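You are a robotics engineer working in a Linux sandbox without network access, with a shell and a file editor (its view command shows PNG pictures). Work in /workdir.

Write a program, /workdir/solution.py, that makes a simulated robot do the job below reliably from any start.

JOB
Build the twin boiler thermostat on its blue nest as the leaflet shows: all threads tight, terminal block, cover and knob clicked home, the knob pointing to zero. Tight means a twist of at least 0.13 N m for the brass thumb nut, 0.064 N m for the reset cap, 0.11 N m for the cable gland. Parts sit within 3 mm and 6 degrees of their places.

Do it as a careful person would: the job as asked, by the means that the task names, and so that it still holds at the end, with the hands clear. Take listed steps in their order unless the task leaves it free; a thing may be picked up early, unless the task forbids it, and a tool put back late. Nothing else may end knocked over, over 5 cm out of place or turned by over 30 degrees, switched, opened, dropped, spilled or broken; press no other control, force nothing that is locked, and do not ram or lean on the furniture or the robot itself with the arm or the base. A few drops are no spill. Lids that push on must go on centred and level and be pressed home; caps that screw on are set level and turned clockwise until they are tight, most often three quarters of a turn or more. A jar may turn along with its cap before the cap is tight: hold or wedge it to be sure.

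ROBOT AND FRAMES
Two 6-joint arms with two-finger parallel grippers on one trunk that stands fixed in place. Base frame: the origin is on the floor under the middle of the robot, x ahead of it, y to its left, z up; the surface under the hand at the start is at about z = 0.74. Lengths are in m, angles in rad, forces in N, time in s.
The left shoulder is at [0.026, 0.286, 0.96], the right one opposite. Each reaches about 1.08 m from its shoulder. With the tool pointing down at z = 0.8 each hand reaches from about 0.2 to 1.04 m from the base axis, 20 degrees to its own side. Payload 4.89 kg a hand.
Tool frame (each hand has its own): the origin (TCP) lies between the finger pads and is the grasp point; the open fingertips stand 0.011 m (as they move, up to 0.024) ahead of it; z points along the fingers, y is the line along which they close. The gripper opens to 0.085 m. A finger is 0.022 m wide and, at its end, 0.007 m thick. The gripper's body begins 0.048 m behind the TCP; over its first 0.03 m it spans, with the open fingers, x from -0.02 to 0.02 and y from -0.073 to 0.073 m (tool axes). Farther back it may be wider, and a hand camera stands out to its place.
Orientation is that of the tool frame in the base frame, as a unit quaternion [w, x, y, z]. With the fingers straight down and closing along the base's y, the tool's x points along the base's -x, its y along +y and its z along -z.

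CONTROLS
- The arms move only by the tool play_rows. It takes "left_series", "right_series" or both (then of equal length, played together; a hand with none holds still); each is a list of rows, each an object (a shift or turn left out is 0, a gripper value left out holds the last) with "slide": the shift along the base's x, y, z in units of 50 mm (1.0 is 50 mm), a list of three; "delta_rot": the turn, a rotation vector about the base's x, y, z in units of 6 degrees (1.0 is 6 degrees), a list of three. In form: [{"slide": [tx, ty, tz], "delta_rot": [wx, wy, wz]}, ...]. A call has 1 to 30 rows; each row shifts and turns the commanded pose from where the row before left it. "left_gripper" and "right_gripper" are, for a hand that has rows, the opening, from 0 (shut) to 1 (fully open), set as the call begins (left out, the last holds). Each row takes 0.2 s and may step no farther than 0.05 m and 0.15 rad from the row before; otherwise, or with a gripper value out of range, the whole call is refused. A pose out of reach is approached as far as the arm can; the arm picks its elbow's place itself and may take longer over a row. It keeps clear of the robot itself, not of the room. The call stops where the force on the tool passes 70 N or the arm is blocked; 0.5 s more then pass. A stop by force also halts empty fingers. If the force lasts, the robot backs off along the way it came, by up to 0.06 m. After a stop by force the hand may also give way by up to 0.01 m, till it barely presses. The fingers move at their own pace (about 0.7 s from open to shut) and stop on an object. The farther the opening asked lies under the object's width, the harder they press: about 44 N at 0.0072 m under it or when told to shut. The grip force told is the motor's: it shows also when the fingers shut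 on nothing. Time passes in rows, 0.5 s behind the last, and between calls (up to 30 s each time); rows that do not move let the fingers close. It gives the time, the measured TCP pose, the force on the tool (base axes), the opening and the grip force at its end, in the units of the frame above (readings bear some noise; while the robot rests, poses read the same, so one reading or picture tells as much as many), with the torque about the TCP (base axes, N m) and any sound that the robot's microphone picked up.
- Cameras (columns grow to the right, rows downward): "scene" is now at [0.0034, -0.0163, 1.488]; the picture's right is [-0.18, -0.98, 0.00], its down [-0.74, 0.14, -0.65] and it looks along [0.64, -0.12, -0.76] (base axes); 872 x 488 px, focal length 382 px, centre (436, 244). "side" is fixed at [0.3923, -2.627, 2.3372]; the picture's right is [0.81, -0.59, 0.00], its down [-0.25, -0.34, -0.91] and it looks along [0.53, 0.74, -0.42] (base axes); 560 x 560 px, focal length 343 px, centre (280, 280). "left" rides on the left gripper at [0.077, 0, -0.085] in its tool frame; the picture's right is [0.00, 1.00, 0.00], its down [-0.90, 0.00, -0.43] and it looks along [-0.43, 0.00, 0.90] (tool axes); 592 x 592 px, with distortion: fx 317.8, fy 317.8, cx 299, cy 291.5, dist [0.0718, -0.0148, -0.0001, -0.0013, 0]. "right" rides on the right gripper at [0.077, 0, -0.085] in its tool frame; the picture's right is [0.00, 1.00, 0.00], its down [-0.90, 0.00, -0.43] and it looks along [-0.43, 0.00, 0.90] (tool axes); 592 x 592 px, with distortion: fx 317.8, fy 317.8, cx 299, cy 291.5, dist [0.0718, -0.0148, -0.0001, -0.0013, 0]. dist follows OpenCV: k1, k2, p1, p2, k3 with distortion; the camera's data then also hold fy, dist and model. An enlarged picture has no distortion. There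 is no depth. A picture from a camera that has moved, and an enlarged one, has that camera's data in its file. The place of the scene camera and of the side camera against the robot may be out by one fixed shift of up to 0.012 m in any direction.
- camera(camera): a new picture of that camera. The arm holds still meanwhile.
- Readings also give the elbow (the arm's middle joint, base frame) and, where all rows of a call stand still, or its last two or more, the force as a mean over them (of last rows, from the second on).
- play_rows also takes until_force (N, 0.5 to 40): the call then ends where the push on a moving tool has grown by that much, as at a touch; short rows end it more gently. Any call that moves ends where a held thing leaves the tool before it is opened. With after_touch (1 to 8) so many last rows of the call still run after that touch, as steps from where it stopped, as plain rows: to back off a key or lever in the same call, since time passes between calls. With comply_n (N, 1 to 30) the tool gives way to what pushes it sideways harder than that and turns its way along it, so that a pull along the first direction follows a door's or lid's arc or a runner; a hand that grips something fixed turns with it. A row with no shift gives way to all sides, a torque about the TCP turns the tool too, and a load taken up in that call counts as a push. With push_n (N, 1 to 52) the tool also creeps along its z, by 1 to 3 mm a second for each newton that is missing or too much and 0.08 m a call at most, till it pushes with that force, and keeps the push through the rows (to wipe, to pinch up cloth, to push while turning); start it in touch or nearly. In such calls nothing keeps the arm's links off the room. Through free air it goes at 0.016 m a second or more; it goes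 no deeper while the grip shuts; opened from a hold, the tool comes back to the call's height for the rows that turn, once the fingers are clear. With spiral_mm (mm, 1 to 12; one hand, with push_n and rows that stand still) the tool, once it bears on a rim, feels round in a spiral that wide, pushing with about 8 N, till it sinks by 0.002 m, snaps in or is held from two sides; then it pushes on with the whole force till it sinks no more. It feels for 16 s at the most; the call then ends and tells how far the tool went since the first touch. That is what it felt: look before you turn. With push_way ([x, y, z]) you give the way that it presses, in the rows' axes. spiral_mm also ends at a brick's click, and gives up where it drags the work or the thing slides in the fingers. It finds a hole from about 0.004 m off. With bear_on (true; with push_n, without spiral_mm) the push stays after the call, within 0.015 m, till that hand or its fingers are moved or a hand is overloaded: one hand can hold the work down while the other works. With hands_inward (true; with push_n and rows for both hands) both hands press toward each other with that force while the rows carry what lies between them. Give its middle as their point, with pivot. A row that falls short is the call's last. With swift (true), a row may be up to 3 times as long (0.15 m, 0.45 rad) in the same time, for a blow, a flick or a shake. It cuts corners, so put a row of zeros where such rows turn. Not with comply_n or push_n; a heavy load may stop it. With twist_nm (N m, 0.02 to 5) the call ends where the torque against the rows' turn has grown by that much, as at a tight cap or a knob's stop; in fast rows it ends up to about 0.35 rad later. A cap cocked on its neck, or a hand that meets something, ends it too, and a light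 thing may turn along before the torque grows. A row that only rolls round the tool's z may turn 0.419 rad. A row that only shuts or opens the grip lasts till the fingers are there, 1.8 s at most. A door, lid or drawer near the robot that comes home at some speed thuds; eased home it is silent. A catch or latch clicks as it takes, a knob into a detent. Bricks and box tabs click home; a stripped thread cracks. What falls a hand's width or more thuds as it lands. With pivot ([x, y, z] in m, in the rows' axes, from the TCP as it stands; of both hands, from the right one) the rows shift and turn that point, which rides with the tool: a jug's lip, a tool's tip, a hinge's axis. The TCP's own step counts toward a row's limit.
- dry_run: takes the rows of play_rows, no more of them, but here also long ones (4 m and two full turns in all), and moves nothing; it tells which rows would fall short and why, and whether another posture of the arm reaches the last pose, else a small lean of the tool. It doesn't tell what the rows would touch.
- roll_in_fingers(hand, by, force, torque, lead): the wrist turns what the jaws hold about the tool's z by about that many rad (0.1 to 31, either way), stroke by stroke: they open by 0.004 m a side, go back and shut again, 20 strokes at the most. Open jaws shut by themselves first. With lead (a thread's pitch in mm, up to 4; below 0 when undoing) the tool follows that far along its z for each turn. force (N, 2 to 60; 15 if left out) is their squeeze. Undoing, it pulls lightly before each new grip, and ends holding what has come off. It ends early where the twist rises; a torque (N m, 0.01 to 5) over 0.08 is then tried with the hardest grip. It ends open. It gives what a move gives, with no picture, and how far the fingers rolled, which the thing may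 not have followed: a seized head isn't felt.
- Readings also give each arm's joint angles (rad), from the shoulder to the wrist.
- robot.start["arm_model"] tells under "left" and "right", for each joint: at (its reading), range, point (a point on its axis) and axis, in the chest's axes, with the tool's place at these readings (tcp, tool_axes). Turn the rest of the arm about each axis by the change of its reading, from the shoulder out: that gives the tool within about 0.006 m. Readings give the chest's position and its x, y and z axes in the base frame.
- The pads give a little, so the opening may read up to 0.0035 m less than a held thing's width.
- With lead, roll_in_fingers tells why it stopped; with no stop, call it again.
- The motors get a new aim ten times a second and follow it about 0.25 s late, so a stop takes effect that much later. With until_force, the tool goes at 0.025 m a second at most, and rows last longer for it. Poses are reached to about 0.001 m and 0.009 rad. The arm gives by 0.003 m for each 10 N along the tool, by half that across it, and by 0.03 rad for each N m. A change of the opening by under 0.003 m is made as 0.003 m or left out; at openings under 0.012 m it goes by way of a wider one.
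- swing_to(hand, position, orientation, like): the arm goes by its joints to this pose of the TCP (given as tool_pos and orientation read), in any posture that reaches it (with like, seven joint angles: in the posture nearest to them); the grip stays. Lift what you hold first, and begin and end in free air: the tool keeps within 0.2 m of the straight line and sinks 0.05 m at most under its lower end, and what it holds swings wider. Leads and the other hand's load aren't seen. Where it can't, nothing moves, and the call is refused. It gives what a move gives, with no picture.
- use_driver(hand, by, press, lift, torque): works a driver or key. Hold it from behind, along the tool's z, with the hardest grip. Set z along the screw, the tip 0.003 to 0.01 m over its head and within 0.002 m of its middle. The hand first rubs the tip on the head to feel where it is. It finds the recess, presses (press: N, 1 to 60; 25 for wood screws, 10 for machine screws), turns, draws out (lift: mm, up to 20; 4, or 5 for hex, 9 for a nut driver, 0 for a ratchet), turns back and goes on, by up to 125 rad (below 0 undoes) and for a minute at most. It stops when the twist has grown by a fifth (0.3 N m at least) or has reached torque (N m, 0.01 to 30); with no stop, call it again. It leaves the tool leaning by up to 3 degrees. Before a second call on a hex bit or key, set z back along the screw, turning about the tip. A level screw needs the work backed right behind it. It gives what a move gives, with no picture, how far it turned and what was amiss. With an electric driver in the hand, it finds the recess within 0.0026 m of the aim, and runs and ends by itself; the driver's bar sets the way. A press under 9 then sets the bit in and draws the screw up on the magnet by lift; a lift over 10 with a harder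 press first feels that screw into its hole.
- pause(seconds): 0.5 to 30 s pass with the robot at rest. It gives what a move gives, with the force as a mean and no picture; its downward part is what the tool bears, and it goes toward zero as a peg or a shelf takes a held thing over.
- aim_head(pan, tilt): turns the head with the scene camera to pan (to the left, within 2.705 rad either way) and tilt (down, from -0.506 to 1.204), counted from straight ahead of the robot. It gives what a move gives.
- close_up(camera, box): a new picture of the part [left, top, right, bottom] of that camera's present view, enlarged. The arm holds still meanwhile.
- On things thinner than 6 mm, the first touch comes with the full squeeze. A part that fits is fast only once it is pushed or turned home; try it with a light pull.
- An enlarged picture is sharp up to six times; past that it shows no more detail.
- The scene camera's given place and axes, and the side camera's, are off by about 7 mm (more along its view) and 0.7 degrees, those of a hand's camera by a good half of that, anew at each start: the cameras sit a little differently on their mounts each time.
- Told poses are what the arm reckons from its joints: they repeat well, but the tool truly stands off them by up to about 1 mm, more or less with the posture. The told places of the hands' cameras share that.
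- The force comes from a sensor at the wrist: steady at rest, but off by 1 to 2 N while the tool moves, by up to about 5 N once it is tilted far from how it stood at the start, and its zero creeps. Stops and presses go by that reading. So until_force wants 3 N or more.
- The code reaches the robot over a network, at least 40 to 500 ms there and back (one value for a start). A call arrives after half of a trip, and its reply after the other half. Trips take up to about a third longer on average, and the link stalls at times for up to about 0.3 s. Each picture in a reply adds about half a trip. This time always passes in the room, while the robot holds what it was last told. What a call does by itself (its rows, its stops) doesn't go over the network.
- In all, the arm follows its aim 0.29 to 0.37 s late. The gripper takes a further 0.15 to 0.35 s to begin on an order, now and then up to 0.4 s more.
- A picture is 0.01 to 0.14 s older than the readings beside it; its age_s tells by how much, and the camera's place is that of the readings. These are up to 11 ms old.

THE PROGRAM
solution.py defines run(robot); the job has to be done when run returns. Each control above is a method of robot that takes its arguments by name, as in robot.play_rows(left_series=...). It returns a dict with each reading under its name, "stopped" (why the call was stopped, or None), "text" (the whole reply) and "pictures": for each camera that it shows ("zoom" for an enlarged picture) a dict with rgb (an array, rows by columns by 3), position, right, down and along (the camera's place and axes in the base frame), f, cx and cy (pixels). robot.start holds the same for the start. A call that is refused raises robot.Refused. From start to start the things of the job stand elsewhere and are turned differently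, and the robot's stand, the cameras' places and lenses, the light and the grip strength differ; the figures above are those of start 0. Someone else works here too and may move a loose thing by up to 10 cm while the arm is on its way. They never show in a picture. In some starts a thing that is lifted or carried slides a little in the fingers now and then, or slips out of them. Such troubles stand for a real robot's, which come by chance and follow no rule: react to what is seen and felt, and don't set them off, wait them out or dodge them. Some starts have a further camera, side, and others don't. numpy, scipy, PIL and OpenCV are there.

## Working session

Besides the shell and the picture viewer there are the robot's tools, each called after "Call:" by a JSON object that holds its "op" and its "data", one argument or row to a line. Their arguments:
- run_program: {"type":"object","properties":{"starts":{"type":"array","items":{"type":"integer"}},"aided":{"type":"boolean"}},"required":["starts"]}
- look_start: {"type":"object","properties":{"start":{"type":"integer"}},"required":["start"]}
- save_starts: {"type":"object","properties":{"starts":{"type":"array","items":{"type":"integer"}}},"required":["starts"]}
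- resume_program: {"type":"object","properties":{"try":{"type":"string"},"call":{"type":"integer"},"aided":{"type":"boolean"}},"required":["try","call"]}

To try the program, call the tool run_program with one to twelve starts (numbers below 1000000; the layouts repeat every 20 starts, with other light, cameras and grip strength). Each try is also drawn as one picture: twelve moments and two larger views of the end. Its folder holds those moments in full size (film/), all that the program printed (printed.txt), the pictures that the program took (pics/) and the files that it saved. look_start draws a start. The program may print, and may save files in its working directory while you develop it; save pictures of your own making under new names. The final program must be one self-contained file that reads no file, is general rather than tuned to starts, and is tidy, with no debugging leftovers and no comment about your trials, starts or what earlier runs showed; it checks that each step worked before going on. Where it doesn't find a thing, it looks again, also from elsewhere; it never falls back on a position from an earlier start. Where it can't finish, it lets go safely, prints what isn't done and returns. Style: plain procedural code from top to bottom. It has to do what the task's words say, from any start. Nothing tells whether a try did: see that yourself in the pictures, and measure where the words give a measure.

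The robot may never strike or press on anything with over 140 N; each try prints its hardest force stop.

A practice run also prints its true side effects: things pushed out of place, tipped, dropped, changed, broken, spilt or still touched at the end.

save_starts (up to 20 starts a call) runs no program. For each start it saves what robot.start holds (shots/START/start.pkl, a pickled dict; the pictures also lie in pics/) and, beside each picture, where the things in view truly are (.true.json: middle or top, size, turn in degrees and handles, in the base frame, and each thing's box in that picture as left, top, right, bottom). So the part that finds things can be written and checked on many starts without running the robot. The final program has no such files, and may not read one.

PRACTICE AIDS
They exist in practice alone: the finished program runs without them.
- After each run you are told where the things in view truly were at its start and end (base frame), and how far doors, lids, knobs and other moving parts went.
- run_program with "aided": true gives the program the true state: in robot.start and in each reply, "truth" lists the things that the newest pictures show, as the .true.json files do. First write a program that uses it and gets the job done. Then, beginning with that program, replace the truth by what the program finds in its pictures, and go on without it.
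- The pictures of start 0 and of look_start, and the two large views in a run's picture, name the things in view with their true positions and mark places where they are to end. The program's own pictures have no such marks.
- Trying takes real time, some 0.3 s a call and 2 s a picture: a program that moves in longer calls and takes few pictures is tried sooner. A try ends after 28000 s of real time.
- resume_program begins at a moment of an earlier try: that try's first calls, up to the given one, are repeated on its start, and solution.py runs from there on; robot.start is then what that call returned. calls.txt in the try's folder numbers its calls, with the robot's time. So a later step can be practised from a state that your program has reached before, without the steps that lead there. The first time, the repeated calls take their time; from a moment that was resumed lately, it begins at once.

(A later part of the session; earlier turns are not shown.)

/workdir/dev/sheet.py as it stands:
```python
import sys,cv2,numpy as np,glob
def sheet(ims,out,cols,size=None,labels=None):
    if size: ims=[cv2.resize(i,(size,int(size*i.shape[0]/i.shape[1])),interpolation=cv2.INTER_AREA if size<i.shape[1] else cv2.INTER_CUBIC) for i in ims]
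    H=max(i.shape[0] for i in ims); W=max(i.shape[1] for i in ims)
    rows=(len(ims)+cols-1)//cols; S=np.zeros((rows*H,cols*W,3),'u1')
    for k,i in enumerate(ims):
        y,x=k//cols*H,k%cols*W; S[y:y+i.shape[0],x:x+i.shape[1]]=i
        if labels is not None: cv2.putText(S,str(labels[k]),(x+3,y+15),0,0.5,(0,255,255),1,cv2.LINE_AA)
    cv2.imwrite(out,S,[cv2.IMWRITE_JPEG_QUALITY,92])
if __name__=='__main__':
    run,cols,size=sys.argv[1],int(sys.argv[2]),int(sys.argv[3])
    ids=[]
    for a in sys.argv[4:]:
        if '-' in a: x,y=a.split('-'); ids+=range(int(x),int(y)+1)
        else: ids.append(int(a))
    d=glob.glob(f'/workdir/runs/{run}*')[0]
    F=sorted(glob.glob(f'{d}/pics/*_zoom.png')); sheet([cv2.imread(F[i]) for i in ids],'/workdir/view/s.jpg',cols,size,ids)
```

```bash
cd /workdir
tail -5 /tmp/mon.txt; sort -k2 -n /tmp/mon.txt | tail -2; for s in 40 41; do echo "=== $s"; cut -c1-190 runs/014_start$s/printed.txt | head -60; done
```

```text
=== 40
calibrate left 13 0.42 [-1.96 -1.48  0.08] [-0.1  -0.46  0.53]
calibrate right 15 0.60 [0.16 0.23 3.26] [-0.35 -0.18  0.03]
      search blade 5s e0.47 c0.76 [-447.   79.    3.] up[0.04 0.03 1.  ]
      search blade 8s e0.44 c0.67 [-234.   36.    5.] up[-0.    0.12  0.99]
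      search pin 3s None
      search nut 5s None
      search chassis 17s e0.43 c0.92 [-273. -111.   40.] up[-0.03  0.17  0.99]
      search deck 6s e0.42 c0.62 [-71. 151.  15.] up[0.01 0.01 1.  ]
      search sensor 13s e0.38 c0.53 [ 40. 130.  11.] up[ 0.95 -0.24  0.21]
      search sensor 7s None
      search pin 1s None
      search nut 1s e0.43 c0.54 [-147. -170.    5.] up[0.07 0.09 0.99]
      search sensor 3s None
[53 t94 r229] surveyed True missing ['pin', 'sensor'] rss 253 nest [ 0.67 -0.1   0.74] -90.0
  [53 t94 r229] chassis [-273. -111.   40.] up[-0.03  0.17  0.99] right w42 z6.5 10>0 way1.0 to SEAT 0s
      insert chassis True h[0.66] off[0.26 0.07] calls1
  [74 t152 r295] sensor [ 40. 130.  11.] up[ 0.95 -0.24  0.21] right w36 z67.4 3>2 way1.0 to [460.  80.  12.] up[0.97 0.   0.23] 4s
  [93 t183 r324] sensor [460.  80.  10.] up[ 0.95 -0.24  0.21] right w36 z70.9 48>30 way1.0 to rack 3s
      in hand sensor slide 13.49 scores [0.47 0.42] d[-5.35  0.08 11.88] r[ 0.02 -0.87 -0.01] n578 gap34.7
      insert sensor True h[57.57, -1.43] off[7.77 4.58] calls2
  [115 t229 r364] sensor [-201.   81.   43.] up[ 0. -0.  1.] right w36 z68.1 0>0 way1.0 to SEAT 1s
    [124 t241 r374] TAKE FAILED sensor held
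    [124 t241 r374] SET ASIDE sensor gap0.0
    [127 t246 r377] LOOK FOR sensor [-200.   81.  114.] tumbled
      search pin 0s e0.77 c0.93 [-321.  139.   10.] up[0.01 0.01 1.  ]
      search sensor 1s e0.37 c0.53 [-245.  138.   12.] up[0.96 0.22 0.2 ]
      stock: blade was [-234.   36.    5.] up[-0.    0.12  0.99] now [-234.   35.    4.] up[-0.01  0.02  1.  ]
      search sensor 1s None
      search sensor anyhow 1s None
      stock: blade was [-447.   79.    3.] up[0.04 0.03 1.  ] now [-449.   79.    3.] up[0.04 0.09 1.  ]
      search sensor 1s None
      search sensor anyhow 1s None
      stock: blade was [-449.   79.    3.] up[0.04 0.09 1.  ] now [-448.   80.    3.] up[0.03 0.08 1.  ]
      stock: sensor was [-246.  139.   11.] up[0.95 0.22 0.22] now [-246.  139.   12.] up[0.95 0.22 0.24]
      search sensor 3s None
      search sensor anyhow 6s None
    [191 t363 r517] -> False
  [191 t363 r520] sensor [-246.  139.   12.] up[0.95 0.22 0.24] right w36 z67.4 15>2 way1.0 to [460.  80.  12.] up[0.97 0.   0.23] 3s
  [210 t404 r556] sensor [460.  82.  12.] up[0.86 0.46 0.22] right w36 z67.7 62>15 way1.0 to rack 4s
    [210 t404 r556] TAKE FAILED sensor replan
  [210 t404 r559] sensor [460.  82.  12.] up[0.86 0.46 0.22] right w36 z72.1 32>45 way1.0 to rack 3s
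      in hand sensor slide 18.91 scores [0.4  0.34] d[-3.66  0.08 15.45] r[ 0.04  5.12 -0.22] n534 gap34.7
      insert sensor False h[67.4, 66.1] off[-1.97  1.51] calls2
      in hand sensor slide 9.49 scores [0.44 0.35] d[-7.78  0.62 -0.57] r[-0.07  3.92  0.36] n514 gap34.7
    [235 t458 r608] PUT FAILED sensor held
    [235 t458 r608] SET ASIDE sensor gap34.7
      stayed sensor False  []
    [254 t491 r634] PUT FAILED sensor lost
    [254 t491 r634] LOOK FOR sensor [460.  80.  12.] tumbled
      search sensor 1s e0.46 c0.63 [446.  79.  11.] up[ 0.94 -0.25  0.23]
      search sensor 1s None
      search sensor anyhow 0s None
      search sensor 1s None
      search sensor anyhow 1s None
      search sensor 3s None
      search sensor anyhow 6s None
    [321 t619 r762] -> False
  [321 t619 r766] sensor [446.  79.  11.] up[ 0.94 -0.24  0.24] right w36 z67.7 61>15 way1.0 to rack 4s
      in hand sensor slide 1.59 scores [0.39 0.63] d[-0.72  0.05 -0.  ] r[-0.07 -1.33  0.01] n597 gap34.7
    [335 t657 r795] PUT FAILED sensor held
=== 41
calibrate left 13 0.60 [ 0.7  -0.68 -1.23] [-0.12  0.55 -0.16]
calibrate right 15 0.63 [ 3.17  3.03 -7.56] [-0.05  0.13 -0.04]
      search blade 3s e0.48 c0.83 [-353. -170.    5.] up[0.01 0.1  0.99]
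      search chassis 18s e0.49 c0.90 [ -70. -109.   40.] up[-0.05  0.08  1.  ]
      search sensor 15s e0.41 c0.55 [-57.  74.  11.] up[ 0.98 -0.09  0.2 ]
      search sensor 11s e0.41 c0.48 [-332.  233.   11.] up[0.98 0.04 0.22]
[51 t79 r202] surveyed True missing [] rss 252 nest [ 0.62 -0.05  0.74] -90.0
  [51 t79 r208] sensor [-57.  74.  11.] up[ 0.98 -0.09  0.2 ] right w36 z72.1 34>45 way1.0 to rack 4s
  [72 t141 r272] chassis [ -70. -109.   40.] up[-0.05  0.08  1.  ] right w42 z6.5 5>0 way1.0 to SEAT 1s
      in hand chassis slide None scores [0.19 0.32] d[0. 0. 0.] r[-0.  0. -0.] n531 gap42.6
    [83 t160 r299] PUT FAILED chassis held
    [83 t160 r299] SET ASIDE chassis gap42.6
      in hand chassis slide None scores [0.23 0.32] d[0. 0. 0.] r[-0.  0. -0.] n531 gap42.6
    [86 t165 r307] PUT FAILED chassis held
    [90 t176 r317] LOOK FOR chassis [-12. 102.  41.] tumbled
      search chassis 2s e0.60 c0.87 [-12. 103.  37.] up[ 0.04 -0.04  1.  ]
      search chassis anyhow 4s e0.60 c0.87 [-12. 103.  37.] up[ 0.04 -0.04  1.  ]
    [96 t189 r333] -> [-12. 103.  37.] up[ 0.04 -0.04  1.  ]
  [96 t189 r333] chassis [-12. 103.  37.] up[ 0.04 -0.04  1.  ] right w42 z6.5 3>0 way1.0 to SEAT 0s
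      in hand chassis slide 0.77 scores [0.18 0.47] d[0.1  0.06 0.07] r[-0.06 -0.38  0.02] n562 gap42.6
      insert chassis True h[0.65] off[0.06 0.2 ] calls1
  [117 t225 r366] sensor [-200.   80.   43.] up[-0.01  0.    1.  ] right w36 z68.1 0>0 way1.0 to SEAT 1s
    [124 t235 r373] TAKE FAILED sensor lost
    [124 t235 r373] LOOK FOR sensor [-199.   79.   43.] 
      search sensor 2s None
      search sensor anyhow 2s None
      search sensor 1s None
      search sensor anyhow 2s None
      stock: blade was [-353. -170.    5.] up[0.01 0.1  0.99] now [-353. -170.    4.] up[-0.    0.01  1.  ]
      search sensor 4s None
      search sensor anyhow 7s None
    [191 t357 r518] -> False
  [191 t357 r521] sensor [-332.  232.   11.] up[0.97 0.04 0.23] left w36 z72.1 32>45 way1.0 to rack 4s
    [191 t357 r521] TAKE FAILED sensor replan
  [191 t357 r525] sensor [-332.  232.   11.] up[0.97 0.04 0.23] left w36 z72.1 32>45 way1.0 to rack 4s
    [191 t357 r526] TAKE FAILED sensor replan
  [191 t357 r529] sensor [-332.  232.   11.] up[0.97 0.04 0.23] left w36 z67.4 2>2 way1.0 to [-100. -130.   12.] up[0.97 0.   0.23] 4s
      stayed sensor False  []
    [219 t428 r581] PUT FAILED sensor lost
    [219 t428 r581] LOOK FOR sensor [-100. -130.   12.] tumbled
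      search sensor 2s e0.38 c0.59 [ -89. -138.   11.] up[0.94 0.25 0.24]
      search sensor 1s None
      search sensor anyhow 1s None
      search sensor 1s e0.49 c0.36 [-200.   89.   33.] up[ 0.72 -0.03  0.69]
      search sensor anyhow 2s e0.48 c0.29 [-201.   98.   23.] up[ 0.74 -0.02  0.67]
      search sensor 3s None
      search sensor anyhow 6s None
    [285 t551 r699] -> [-200.   89.   33.] up[ 0.72 -0.03  0.69]
  [285 t551 r703] sensor [-200.   89.   33.] up[ 0.72 -0.03  0.69] left w36 z70.9 16>30 way0.3 to rack 4s
    [288 t573 r718] TAKE FAILED sensor lost
    [288 t573 r718] LOOK FOR sensor [-200.   89.   33.] tumbled
      search sensor 1s None
      search sensor anyhow 1s None
      search sensor 2s None
      search sensor anyhow 2s None
      stock: sensor was [ -89. -139.   11.] up[0.93 0.24 0.28] now [ -89. -139.   11.] up[0.93 0.25 0.25]
      search sensor 3s e0.34 c0.60 [ 616. -202.   29.] up[ 0.99 -0.01  0.13]
      search sensor anyhow 7s None
    [351 t688 r831] -> [ 616. -202.   29.] up[ 0.99 -0.01  0.13]
  [351 t688 r836] sensor [ 616. -202.   29.] up[ 0.99 -0.01  0.13] right w36 z72.1 40>45 way1.0 to rack 5stail: cannot open '/tmp/mon.txt' for reading: No such file or directory
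sort: cannot read: /tmp/mon.txt: No such file or directory
```

```bash
cd /workdir; cat dev/ov.py; grep -v '      pic' runs/014_start40/log.txt | cut -c1-230 | sed -n '60,140p'
```

```text
import sys,glob,cv2,os
sys.path.insert(0,'/workdir/dev')
from sheet import sheet
d=glob.glob(f'/workdir/runs/{sys.argv[1]}*')[0] if not os.path.isdir('/workdir/runs/'+sys.argv[1]) else '/workdir/runs/'+sys.argv[1]
a,b=int(sys.argv[2]),int(sys.argv[3]); pat=sys.argv[4] if len(sys.argv)>4 else ''
F=[f for f in sorted(glob.glob(d+'/ov/*.jpg')) if a<=int(os.path.basename(f)[:4])<=b and pat in os.path.basename(f)]
F=list({os.path.basename(f)[:4]:f for f in F}.values())
n=len(F); sheet([cv2.imread(f) for f in F],'/workdir/view/s.jpg',4 if n<=12 else 5 if n<=20 else 6 if n<=30 else 8,420 if n<=12 else 360 if n<=20 else 300 if n<=30 else 240)
    #59 132.7 play_rows {'right_series': 4, 'until_force': 6.0} -> [-275.87 -122.07   36.61] F[-0.8 -0.4 -0.2] Tz-0.040 gap47.9 g0 e[ 0.3   0.33 -1.58][ 0.21  0.07 -0.07] 
    #60 134.8 play_rows {'right_series': 1, 'right_gripper': 0.0} -> [-275.77 -122.17   36.61] F[-1.5 -0.9  0.3] Tz-0.050 gap42.3 g46 e[ 0.2   0.23 -1.58][ 0.21  0.07 -0.07] 
      fit chassis in hand v1 d[0.05 0.59 0.02] r[-0.01 -0.15  0.25] s0.67 at [-11.08   0.18  -4.71]
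    #62 137.3 play_rows {'right_series': 7} -> [-275.52 -122.62  106.11] F[-0.4 -0.4 -2.2] Tz-0.040 gap42.3 g46 e[-0.1   0.33 -1.98][-0.12  0.21 -0.06] 
    #63 140.8 play_rows {'right_series': 12} -> [-11.66  90.15 130.61] F[-0.2 -0.3 -2.3] Tz0.010 gap42.3 g46 e[ 0.29  0.36 -1.67][-0.06 -0.32  0.02] 
      in hand chassis slide 0.18 scores [0.16 0.48] d[0. 0. 0.] r[-0. -0.  0.] n567 gap42.3
      group v1 d[0.27 0.28 0.03] r[-0.    0.01 -0.05] s0.41
    #66 142.7 play_rows {'right_series': 3} -> [-10.67  -0.11 129.63] F[ 0.1 -0.6 -2.2] Tz0.010 gap42.3 g46 e[ 0.15 -0.36 -1.46][-0.05 -0.22  0.18] 
    #67 144.3 play_rows {'right_series': 4, 'until_force': 6.0} -> [-11.87  -0.11 114.23] F[-0.1 -1.  -1.6] Tz0.010 gap42.3 g47 e[-0.    0.12 -1.65][-0.04 -0.12 -0.22] 
      in hand chassis slide 0.21 scores [0.15 0.48] d[0. 0. 0.] r[-0. -0.  0.] n567 gap42.3
      group v2 d[0.3  0.25 0.04] r[-0.    0.   -0.07] s0.68
    #70 145.8 play_rows {'right_series': 1} -> [-11.42   0.04 114.58] F[ 0.  -0.9 -1.7] Tz0.010 gap42.3 g47 e[-0.03  0.18 -1.49][-0.02 -0.02 -0.03] 
    #71 148.0 play_rows {'right_series': 7, 'until_force': 8} -> [-11.42   0.34 101.08] F[ 0.5 -0.9 -2. ] Tz-0.010 gap42.3 g46 e[0.24 0.24 6.17][-0.01  0.08  0.15]! {'stopped': 'stopped in row 7 (right hand): the force on the tool
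      insert chassis True h[0.66] off[0.26 0.07] calls1
    #72 149.4 play_rows {'right_series': 1, 'right_gripper': 0.567} -> [-11.42   0.24 101.18] F[ 0.2 -0.5 -0.5] Tz0.000 gap48.6 g0 e[-0.1  0.   0.1][0. 0. 0.] 
    #73 151.6 play_rows {'right_series': 7} -> [-11.12   0.24 170.78] F[ 0.  -0.5 -0.6] Tz-0.010 gap48.6 g0 e[-0.3   0.29 -0.3 ][0. 0. 0.] 
      fit chassis v1 d[0.19 0.26 0.02] r[-0.01 -0.09  0.29] s0.75
      stayed chassis True d[0.19 0.26 0.02] r[-0.01 -0.09  0.29] []
CHECKPOINT call 74 t 151.60
  [74 t152 r295] sensor [ 40. 130.  11.] up[ 0.95 -0.24  0.21] right w36 z67.4 3>2 way1.0 to [460.  80.  12.] up[0.97 0.   0.23] 4s
    #75 159.0 play_rows {'right_series': 15, 'right_gripper': 0.494} -> [ 51.81  96.85 102.28] F[ 0.1 -0.5  0. ] Tz0.000 gap41.6 g0 e[-0.32 -0.04 -0.19][ 0.31 -0.1  -0.11] 
      fit sensor v1 d[ 0.42  0.87 -0.69] r[-0.14  0.12 -0.43] s0.60
    #77 160.2 play_rows {'right_series': 1} -> [49.63 98.41 81.81] F[ 0.3 -1.   0.6] Tz0.020 gap41.6 g0 e[-0.14  0.31  0.03][ 0.25  0.06 -0.37] 
    #78 162.6 play_rows {'right_series': 8, 'until_force': 6.0} -> [49.93 99.41 46.21] F[ 0.3 -0.6 -0.1] Tz0.020 gap41.6 g0 e[-0.69 -0.26 -0.4 ][ 0.17  0.33 -0.17] 
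      fit sensor v1 d[ 0.46 -0.13 -0.15] r[-0.08  0.2  -0.05] s0.72
      fit sensor v2 d[-0.55 -0.05  0.5 ] r[ 0.03 -0.03  0.09] s0.62
    #80 164.5 play_rows {'right_series': 4, 'until_force': 6.0} -> [ 49.5  101.    31.99] F[ 0.1 -0.4 -0.2] Tz0.030 gap41.6 g0 e[-0.36 -0.47 -0.52][-0.   -0.17 -0.02] 
    #81 165.9 play_rows {'right_series': 1, 'right_gripper': 0.0} -> [ 49.5  101.    32.09] F[-0.2 -0.3  0.1] Tz0.020 gap34.7 g47 e[-0.36 -0.47 -0.42][-0.   -0.17 -0.02] 
      fit sensor in hand v1 d[-0.58 -0.26  0.02] r[ 0.07 -0.03  0.24] s0.74 at [-30.75   0.09  23.11]
    #83 168.3 play_rows {'right_series': 7} -> [ 49.23 100.12 102.42] F[-0.1 -0.4 -1. ] Tz0.000 gap34.7 g47 e[-0.66 -0.37 -0.02][-0.   -0.17 -0.02] 
    #84 172.4 play_rows {'right_series': 11} -> [481.66  57.99 108.42] F[ 0.  -1.  -0.3] Tz0.010 gap34.7 g47 e[-0.55  0.39 -0.28][-0.03  0.05 -0.31] 
      in hand sensor slide 0.03 scores [0.35 0.73] d[0. 0. 0.] r[ 0. -0. -0.] n585 gap34.7
    #86 174.2 play_rows {'right_series': 3} -> [482.56  58.29  56.4 ] F[ 0.2 -0.5 -0.3] Tz0.000 gap34.7 g47 e[-0.14  0.24 -0.57][ 0.14 -0.11 -0.13] 
    #87 175.6 play_rows {'right_series': 3, 'until_force': 6.0} -> [482.56  58.39  41.7 ] F[ 0.   0.1 -0.3] Tz0.010 gap34.7 g47 e[ 0.37  0.09 -0.56][-0.17  0.26  0.04] 
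      in hand sensor slide 0.03 scores [0.37 0.74] d[0. 0. 0.] r[ 0. -0. -0.] n585 gap34.7
    #89 177.8 play_rows {'right_series': 1} -> [482.91  56.85  41.64] F[-0.1 -0.8 -0.2] Tz0.020 gap34.7 g47 e[-0.66 -0.41 -0.6 ][ 0.    0.1  -0.29] 
    #90 179.5 play_rows {'right_series': 5, 'until_force': 4} -> [482.41  58.45  32.14] F[-0.6 -0.7  1. ] Tz0.010 gap34.7 g47 e[-0.08 -0.41  4.86][ 0.21 -0.18 -0.11]! {'stopped': 'stopped in row 5 (right hand): the force on the to
      insert sensor True h[-1.54] off[0.57 0.26] calls1
    #91 180.9 play_rows {'right_series': 1, 'right_gripper': 0.494} -> [482.41  58.35  32.14] F[-0.6 -0.5  0. ] Tz0.000 gap42.3 g0 e[-0.1  0.   0. ][0.06 0.15 0.  ] 
    #92 183.1 play_rows {'right_series': 7} -> [483.91  55.45 102.44] F[ 0.  -0.6 -0.4] Tz0.000 gap42.3 g0 e[-1.    0.25  0.35][0.06 0.15 0.  ] 
      fit sensor v1 d[ 0.27 -0.1  -1.15] r[ 0.84 -0.8   0.12] s0.65
      stayed sensor True d[ 0.27 -0.1  -1.15] r[ 0.84 -0.8   0.12] []
CHECKPOINT call 93 t 183.10
  [93 t183 r324] sensor [460.  80.  10.] up[ 0.95 -0.24  0.21] right w36 z70.9 48>30 way1.0 to rack 3s
    #94 192.4 play_rows {'right_series': 24, 'right_gripper': 0.494} -> [554.11 -13.06 100.85] F[-0.9 -0.7  0.1] Tz-0.040 gap42.3 g0 e[-1.31 -0.33  0.15][ 0.16 -0.17 -0.12] 
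      fit sensor v1 d[ 0.22 -0.42 -0.67] r[-0.05  0.07  0.04] s0.67
    #96 194.1 play_rows {'right_series': 3} -> [522.18  18.97  60.48] F[-0.7 -1.3  0.3] Tz0.030 gap42.3 g0 e[-1.15  0.02  0.58][ 0.08 -0.04  0.  ] 
    #97 196.4 play_rows {'right_series': 8, 'until_force': 6.0} -> [504.47  37.36  35.98] F[-1.1 -0.8  0. ] Tz-0.040 gap42.3 g0 e[-0.84 -0.26  0.09][-0.12  0.09  0.04] 
      fit sensor v1 d[-0.45 -0.38  0.08] r[-0.69  0.67 -0.05] s0.59
      fit sensor v2 d[ 0.42  0.37 -0.12] r[ 0.64 -0.63  0.03] s0.62
    #99 198.4 play_rows {'right_series': 4, 'until_force': 6.0} -> [496.77  44.34  26.87] F[-1.  -0.6  0. ] Tz-0.050 gap42.3 g0 e[-1.35 -0.71  0.57][0.21 0.1  0.03] 
    #100 199.9 play_rows {'right_series': 1, 'right_gripper': 0.0} -> [496.77  44.24  26.97] F[-0.7 -0.8  0.2] Tz-0.030 gap34.7 g47 e[-1.45 -0.71  0.67][0.21 0.1  0.03] 
      fit sensor in hand v1 d[-0.17  0.07 -0.03] r[ 0.09  0.05 -0.05] s0.62 at [21.54  0.25 49.48]
    #102 202.4 play_rows {'right_series': 7} -> [496.55  44.73  96.76] F[-0.7 -0.7 -0.2] Tz-0.040 gap34.7 g47 e[-1.35 -0.31  0.57][ 0.15 -0.04 -0.03] 
    #103 207.9 play_rows {'right_series': 23} -> [-197.17   75.    184.26] F[-0.4 -0.6 -0.4] Tz0.020 gap34.7 g47 e[-1.36  0.06  0.3 ][0.16 0.36 0.02] 
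      in hand sensor slide 13.49 scores [0.47 0.42] d[-5.35  0.08 11.88] r[ 0.02 -0.87 -0.01] n578 gap34.7
      group v1 d[-0.12  0.85 -0.01] r[ 0.   -0.    0.02] s0.67
    #106 209.7 play_rows {'right_series': 2} -> [-191.73   66.87  190.57] F[ 0.  -0.1 -0.7] Tz0.010 gap34.7 g47 e[-1.09 -0.96  0.44][ 0.04  0.5  -0.04] 
    #107 211.3 play_rows {'right_series': 4, 'until_force': 6.0} -> [-193.03   66.37  174.67] F[-0.3 -0.3 -0.2] Tz0.030 gap34.7 g47 e[-1.32 -0.69 -0.31][-0.21  0.12 -0.05] 
      in hand sensor slide 0.09 scores [0.72 0.73] d[0. 0. 0.] r[ 0. -0.  0.] n580 gap34.7
      group v2 d[-0.11  0.88 -0.01] r[ 0.   -0.    0.03] s0.68
    #110 212.9 play_rows {'right_series': 1} -> [-193.22   66.28  176.08] F[-0.3 -0.6 -0.1] Tz0.040 gap34.7 g47 e[-1.64 -0.25  0.36][-0.33  0.27 -0.12] 
    #111 214.8 play_rows {'right_series': 23, 'until_force': 8} -> [-192.82   66.28  164.98] F[-0.1 -0.6  1.5] Tz0.030 gap34.7 g47 e[-1.95 -0.21 67.43][ 0.03  0.31 -0.08]! {'stopped': 'stopped in row 7 (right hand): the force on t
    #112 225.5 play_rows {'right_series': 3, 'push_n': 10, 'spiral_mm': 4, 'push_way': [0, 0, -1]} -> [-194.03   70.68  105.98] F[-0.1 -0.7  1.2] Tz0.080 gap34.7 g47 e[  4.4   1.2 -59. ][ 1.58 -2.17 -0.09]! {'stopped': 'stopped in
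       | right joints allow a turn about the tool's z of: [2.967, -2.967] / the right tool went since the first touch: [0.0042, 0.0011, -0.0591] / stopped in row 3 (right hand): it sank and bears again, or is held from two sides; 
      insert sensor True h[57.57, -1.43] off[7.77 4.58] calls2
    #113 226.9 play_rows {'right_series': 1, 'right_gripper': 0.494} -> [-194.03   70.58  105.98] F[ 0.  -0.8  0.1] Tz0.070 gap42.3 g0 e[-0.1  0.   0. ][0. 0. 0.] 
    #114 229.1 play_rows {'right_series': 7} -> [-175.01   39.4   165.58] F[-0.2 -0.4  0. ] Tz0.010 gap42.3 g0 e[ 0.34 -0.08  0.09][0. 0. 0.] 
      fit sensor v1 d[1.35 0.17 0.  ] r[-0.07  0.19  0.  ] s0.72
      stayed sensor True d[1.35 0.17 0.  ] r[-0.07  0.19  0.  ] []
CHECKPOINT call 115 t 229.10
  [115 t229 r364] sensor [-201.   81.   43.] up[ 0. -0.  1.] right w36 z68.1 0>0 way1.0 to SEAT 1s
    #116 231.9 play_rows {'right_series': 5, 'right_gripper': 0.494} -> [-201.43   81.43  156.29] F[-0.4 -1.1  0.1] Tz0.010 gap42.3 g0 e[ 0.18  0.17 -0.14][0.2  0.21 0.05] 
      fit sensor v1 d[-1.   -0.74 -0.01] r[-0.43  0.52  0.  ] s0.68
    #118 233.2 play_rows {'right_series': 1} -> [-200.59   80.7   146.69] F[ 0.5 -0.7 -0.2] Tz0.020 gap42.3 g0 e[-0.17 -0.05  0.05][-0.15 -0.01 -0.01] 
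    #119 235.6 play_rows {'right_series': 8, 'until_force': 6.0} -> [-200.59   80.9   111.09] F[ 0.4 -0.7  0.6] Tz0.020 gap42.3 g0 e[-0.21 -0.24 -0.37][-0.06 -0.11 -0.06] 
      fit sensor v1 d[0.47 0.51 0.01] r[ 0.22 -0.38  0.  ] s0.72
      fit sensor v2 d[-0.21 -0.35  0.03] r[-0.17  0.09  0.  ] s0.64
    #121 237.4 play_rows {'right_series': 4, 'until_force': 6.0} -> [-201.04   80.89   96.72] F[ 0.4 -1.   0.2] Tz0.020 gap42.3 g0 e[-0.21 -0.09 -0.2 ][-0.01  0.08 -0.12] 
    #122 239.0 play_rows {'right_series': 1, 'right_gripper': 0.0} -> [-201.04   80.99   96.52] F[ 0.4 -1.2  0.5] Tz0.020 gap34.7 g46 e[-0.11 -0.09 -0.4 ][-0.01  0.08 -0.12] 
      fit sensor in hand v1 d[-0.56  0.36 -0.07] r[ 0.03 -0.06 -0.  ] s0.67 at [-0.52  0.15 53.02]
```

```bash
cd /workdir; grep -v '      pic' runs/014_start40/log.txt | cut -c1-230 | sed -n '141,150p'; python3 dev/ov.py 014_start40 94 127
```

```text
    #124 241.3 play_rows {'right_series': 7} -> [-200.56   80.69  167.22] F[ 0.1 -0.9  0.2] Tz-0.010 gap0.0 g35 e[-0.21 -0.19  0.2 ][ 0.02 -0.03 -0.12]! {'stopped': 'stopped in row 7 (right hand): the held thing left the tool; the
    [124 t241 r374] TAKE FAILED sensor held
    [124 t241 r374] SET ASIDE sensor gap0.0
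    #125 242.3 play_rows {'right_series': 1, 'right_gripper': 0.0} -> [-200.46   80.69  167.12] F[ 0.1 -0.6  0.4] Tz-0.010 gap0.0 g34 e[ 0.  -0.1 -0.1][-0.03  0.11 -0.  ] 
    #126 243.9 play_rows {'right_series': 1, 'right_gripper': 0.494} -> [-200.56   80.69  167.12] F[ 0.1 -0.9  0.2] Tz-0.010 gap41.6 g0 e[ 0.   0.  -0.1][-0.03  0.11 -0.  ] 
    #127 246.1 play_rows {'right_series': 7} -> [-200.76   80.99  237.12] F[ 0.2 -0.3  0. ] Tz0.000 gap41.6 g0 e[-0.44 -0.29 -0.09][0. 0. 0.] 
    [127 t246 r377] LOOK FOR sensor [-200.   81.  114.] tumbled
    #128 250.5 play_rows {'right_series': 17, 'right_gripper': 1.0} -> [-267.67  -49.16  181.12] F[-0.3 -0.9  0. ] Tz0.160 gap85.1 g0 e[ 0.16 -0.08 -0.07][-0.17  0.23  0.12] 
    #130 257.5 play_rows {'right_series': 30, 'right_gripper': 1.0} -> [-66.59 101.24 181.29] F[ 0.1 -0.4  0.2] Tz-0.050 gap85.1 g0 e[-0.09 -0.29  0.13][-0.08  0.16 -0.05] 
    #131 258.7 play_rows {'right_series': 2, 'right_gripper': 1.0} -> [-56.79 108.54 181.09] F[-1.  -0.2  0.2] Tz-0.160 gap85.1 g0 e[-0.29 -0.09 -0.07][-0.11  0.08  0.44] 
```

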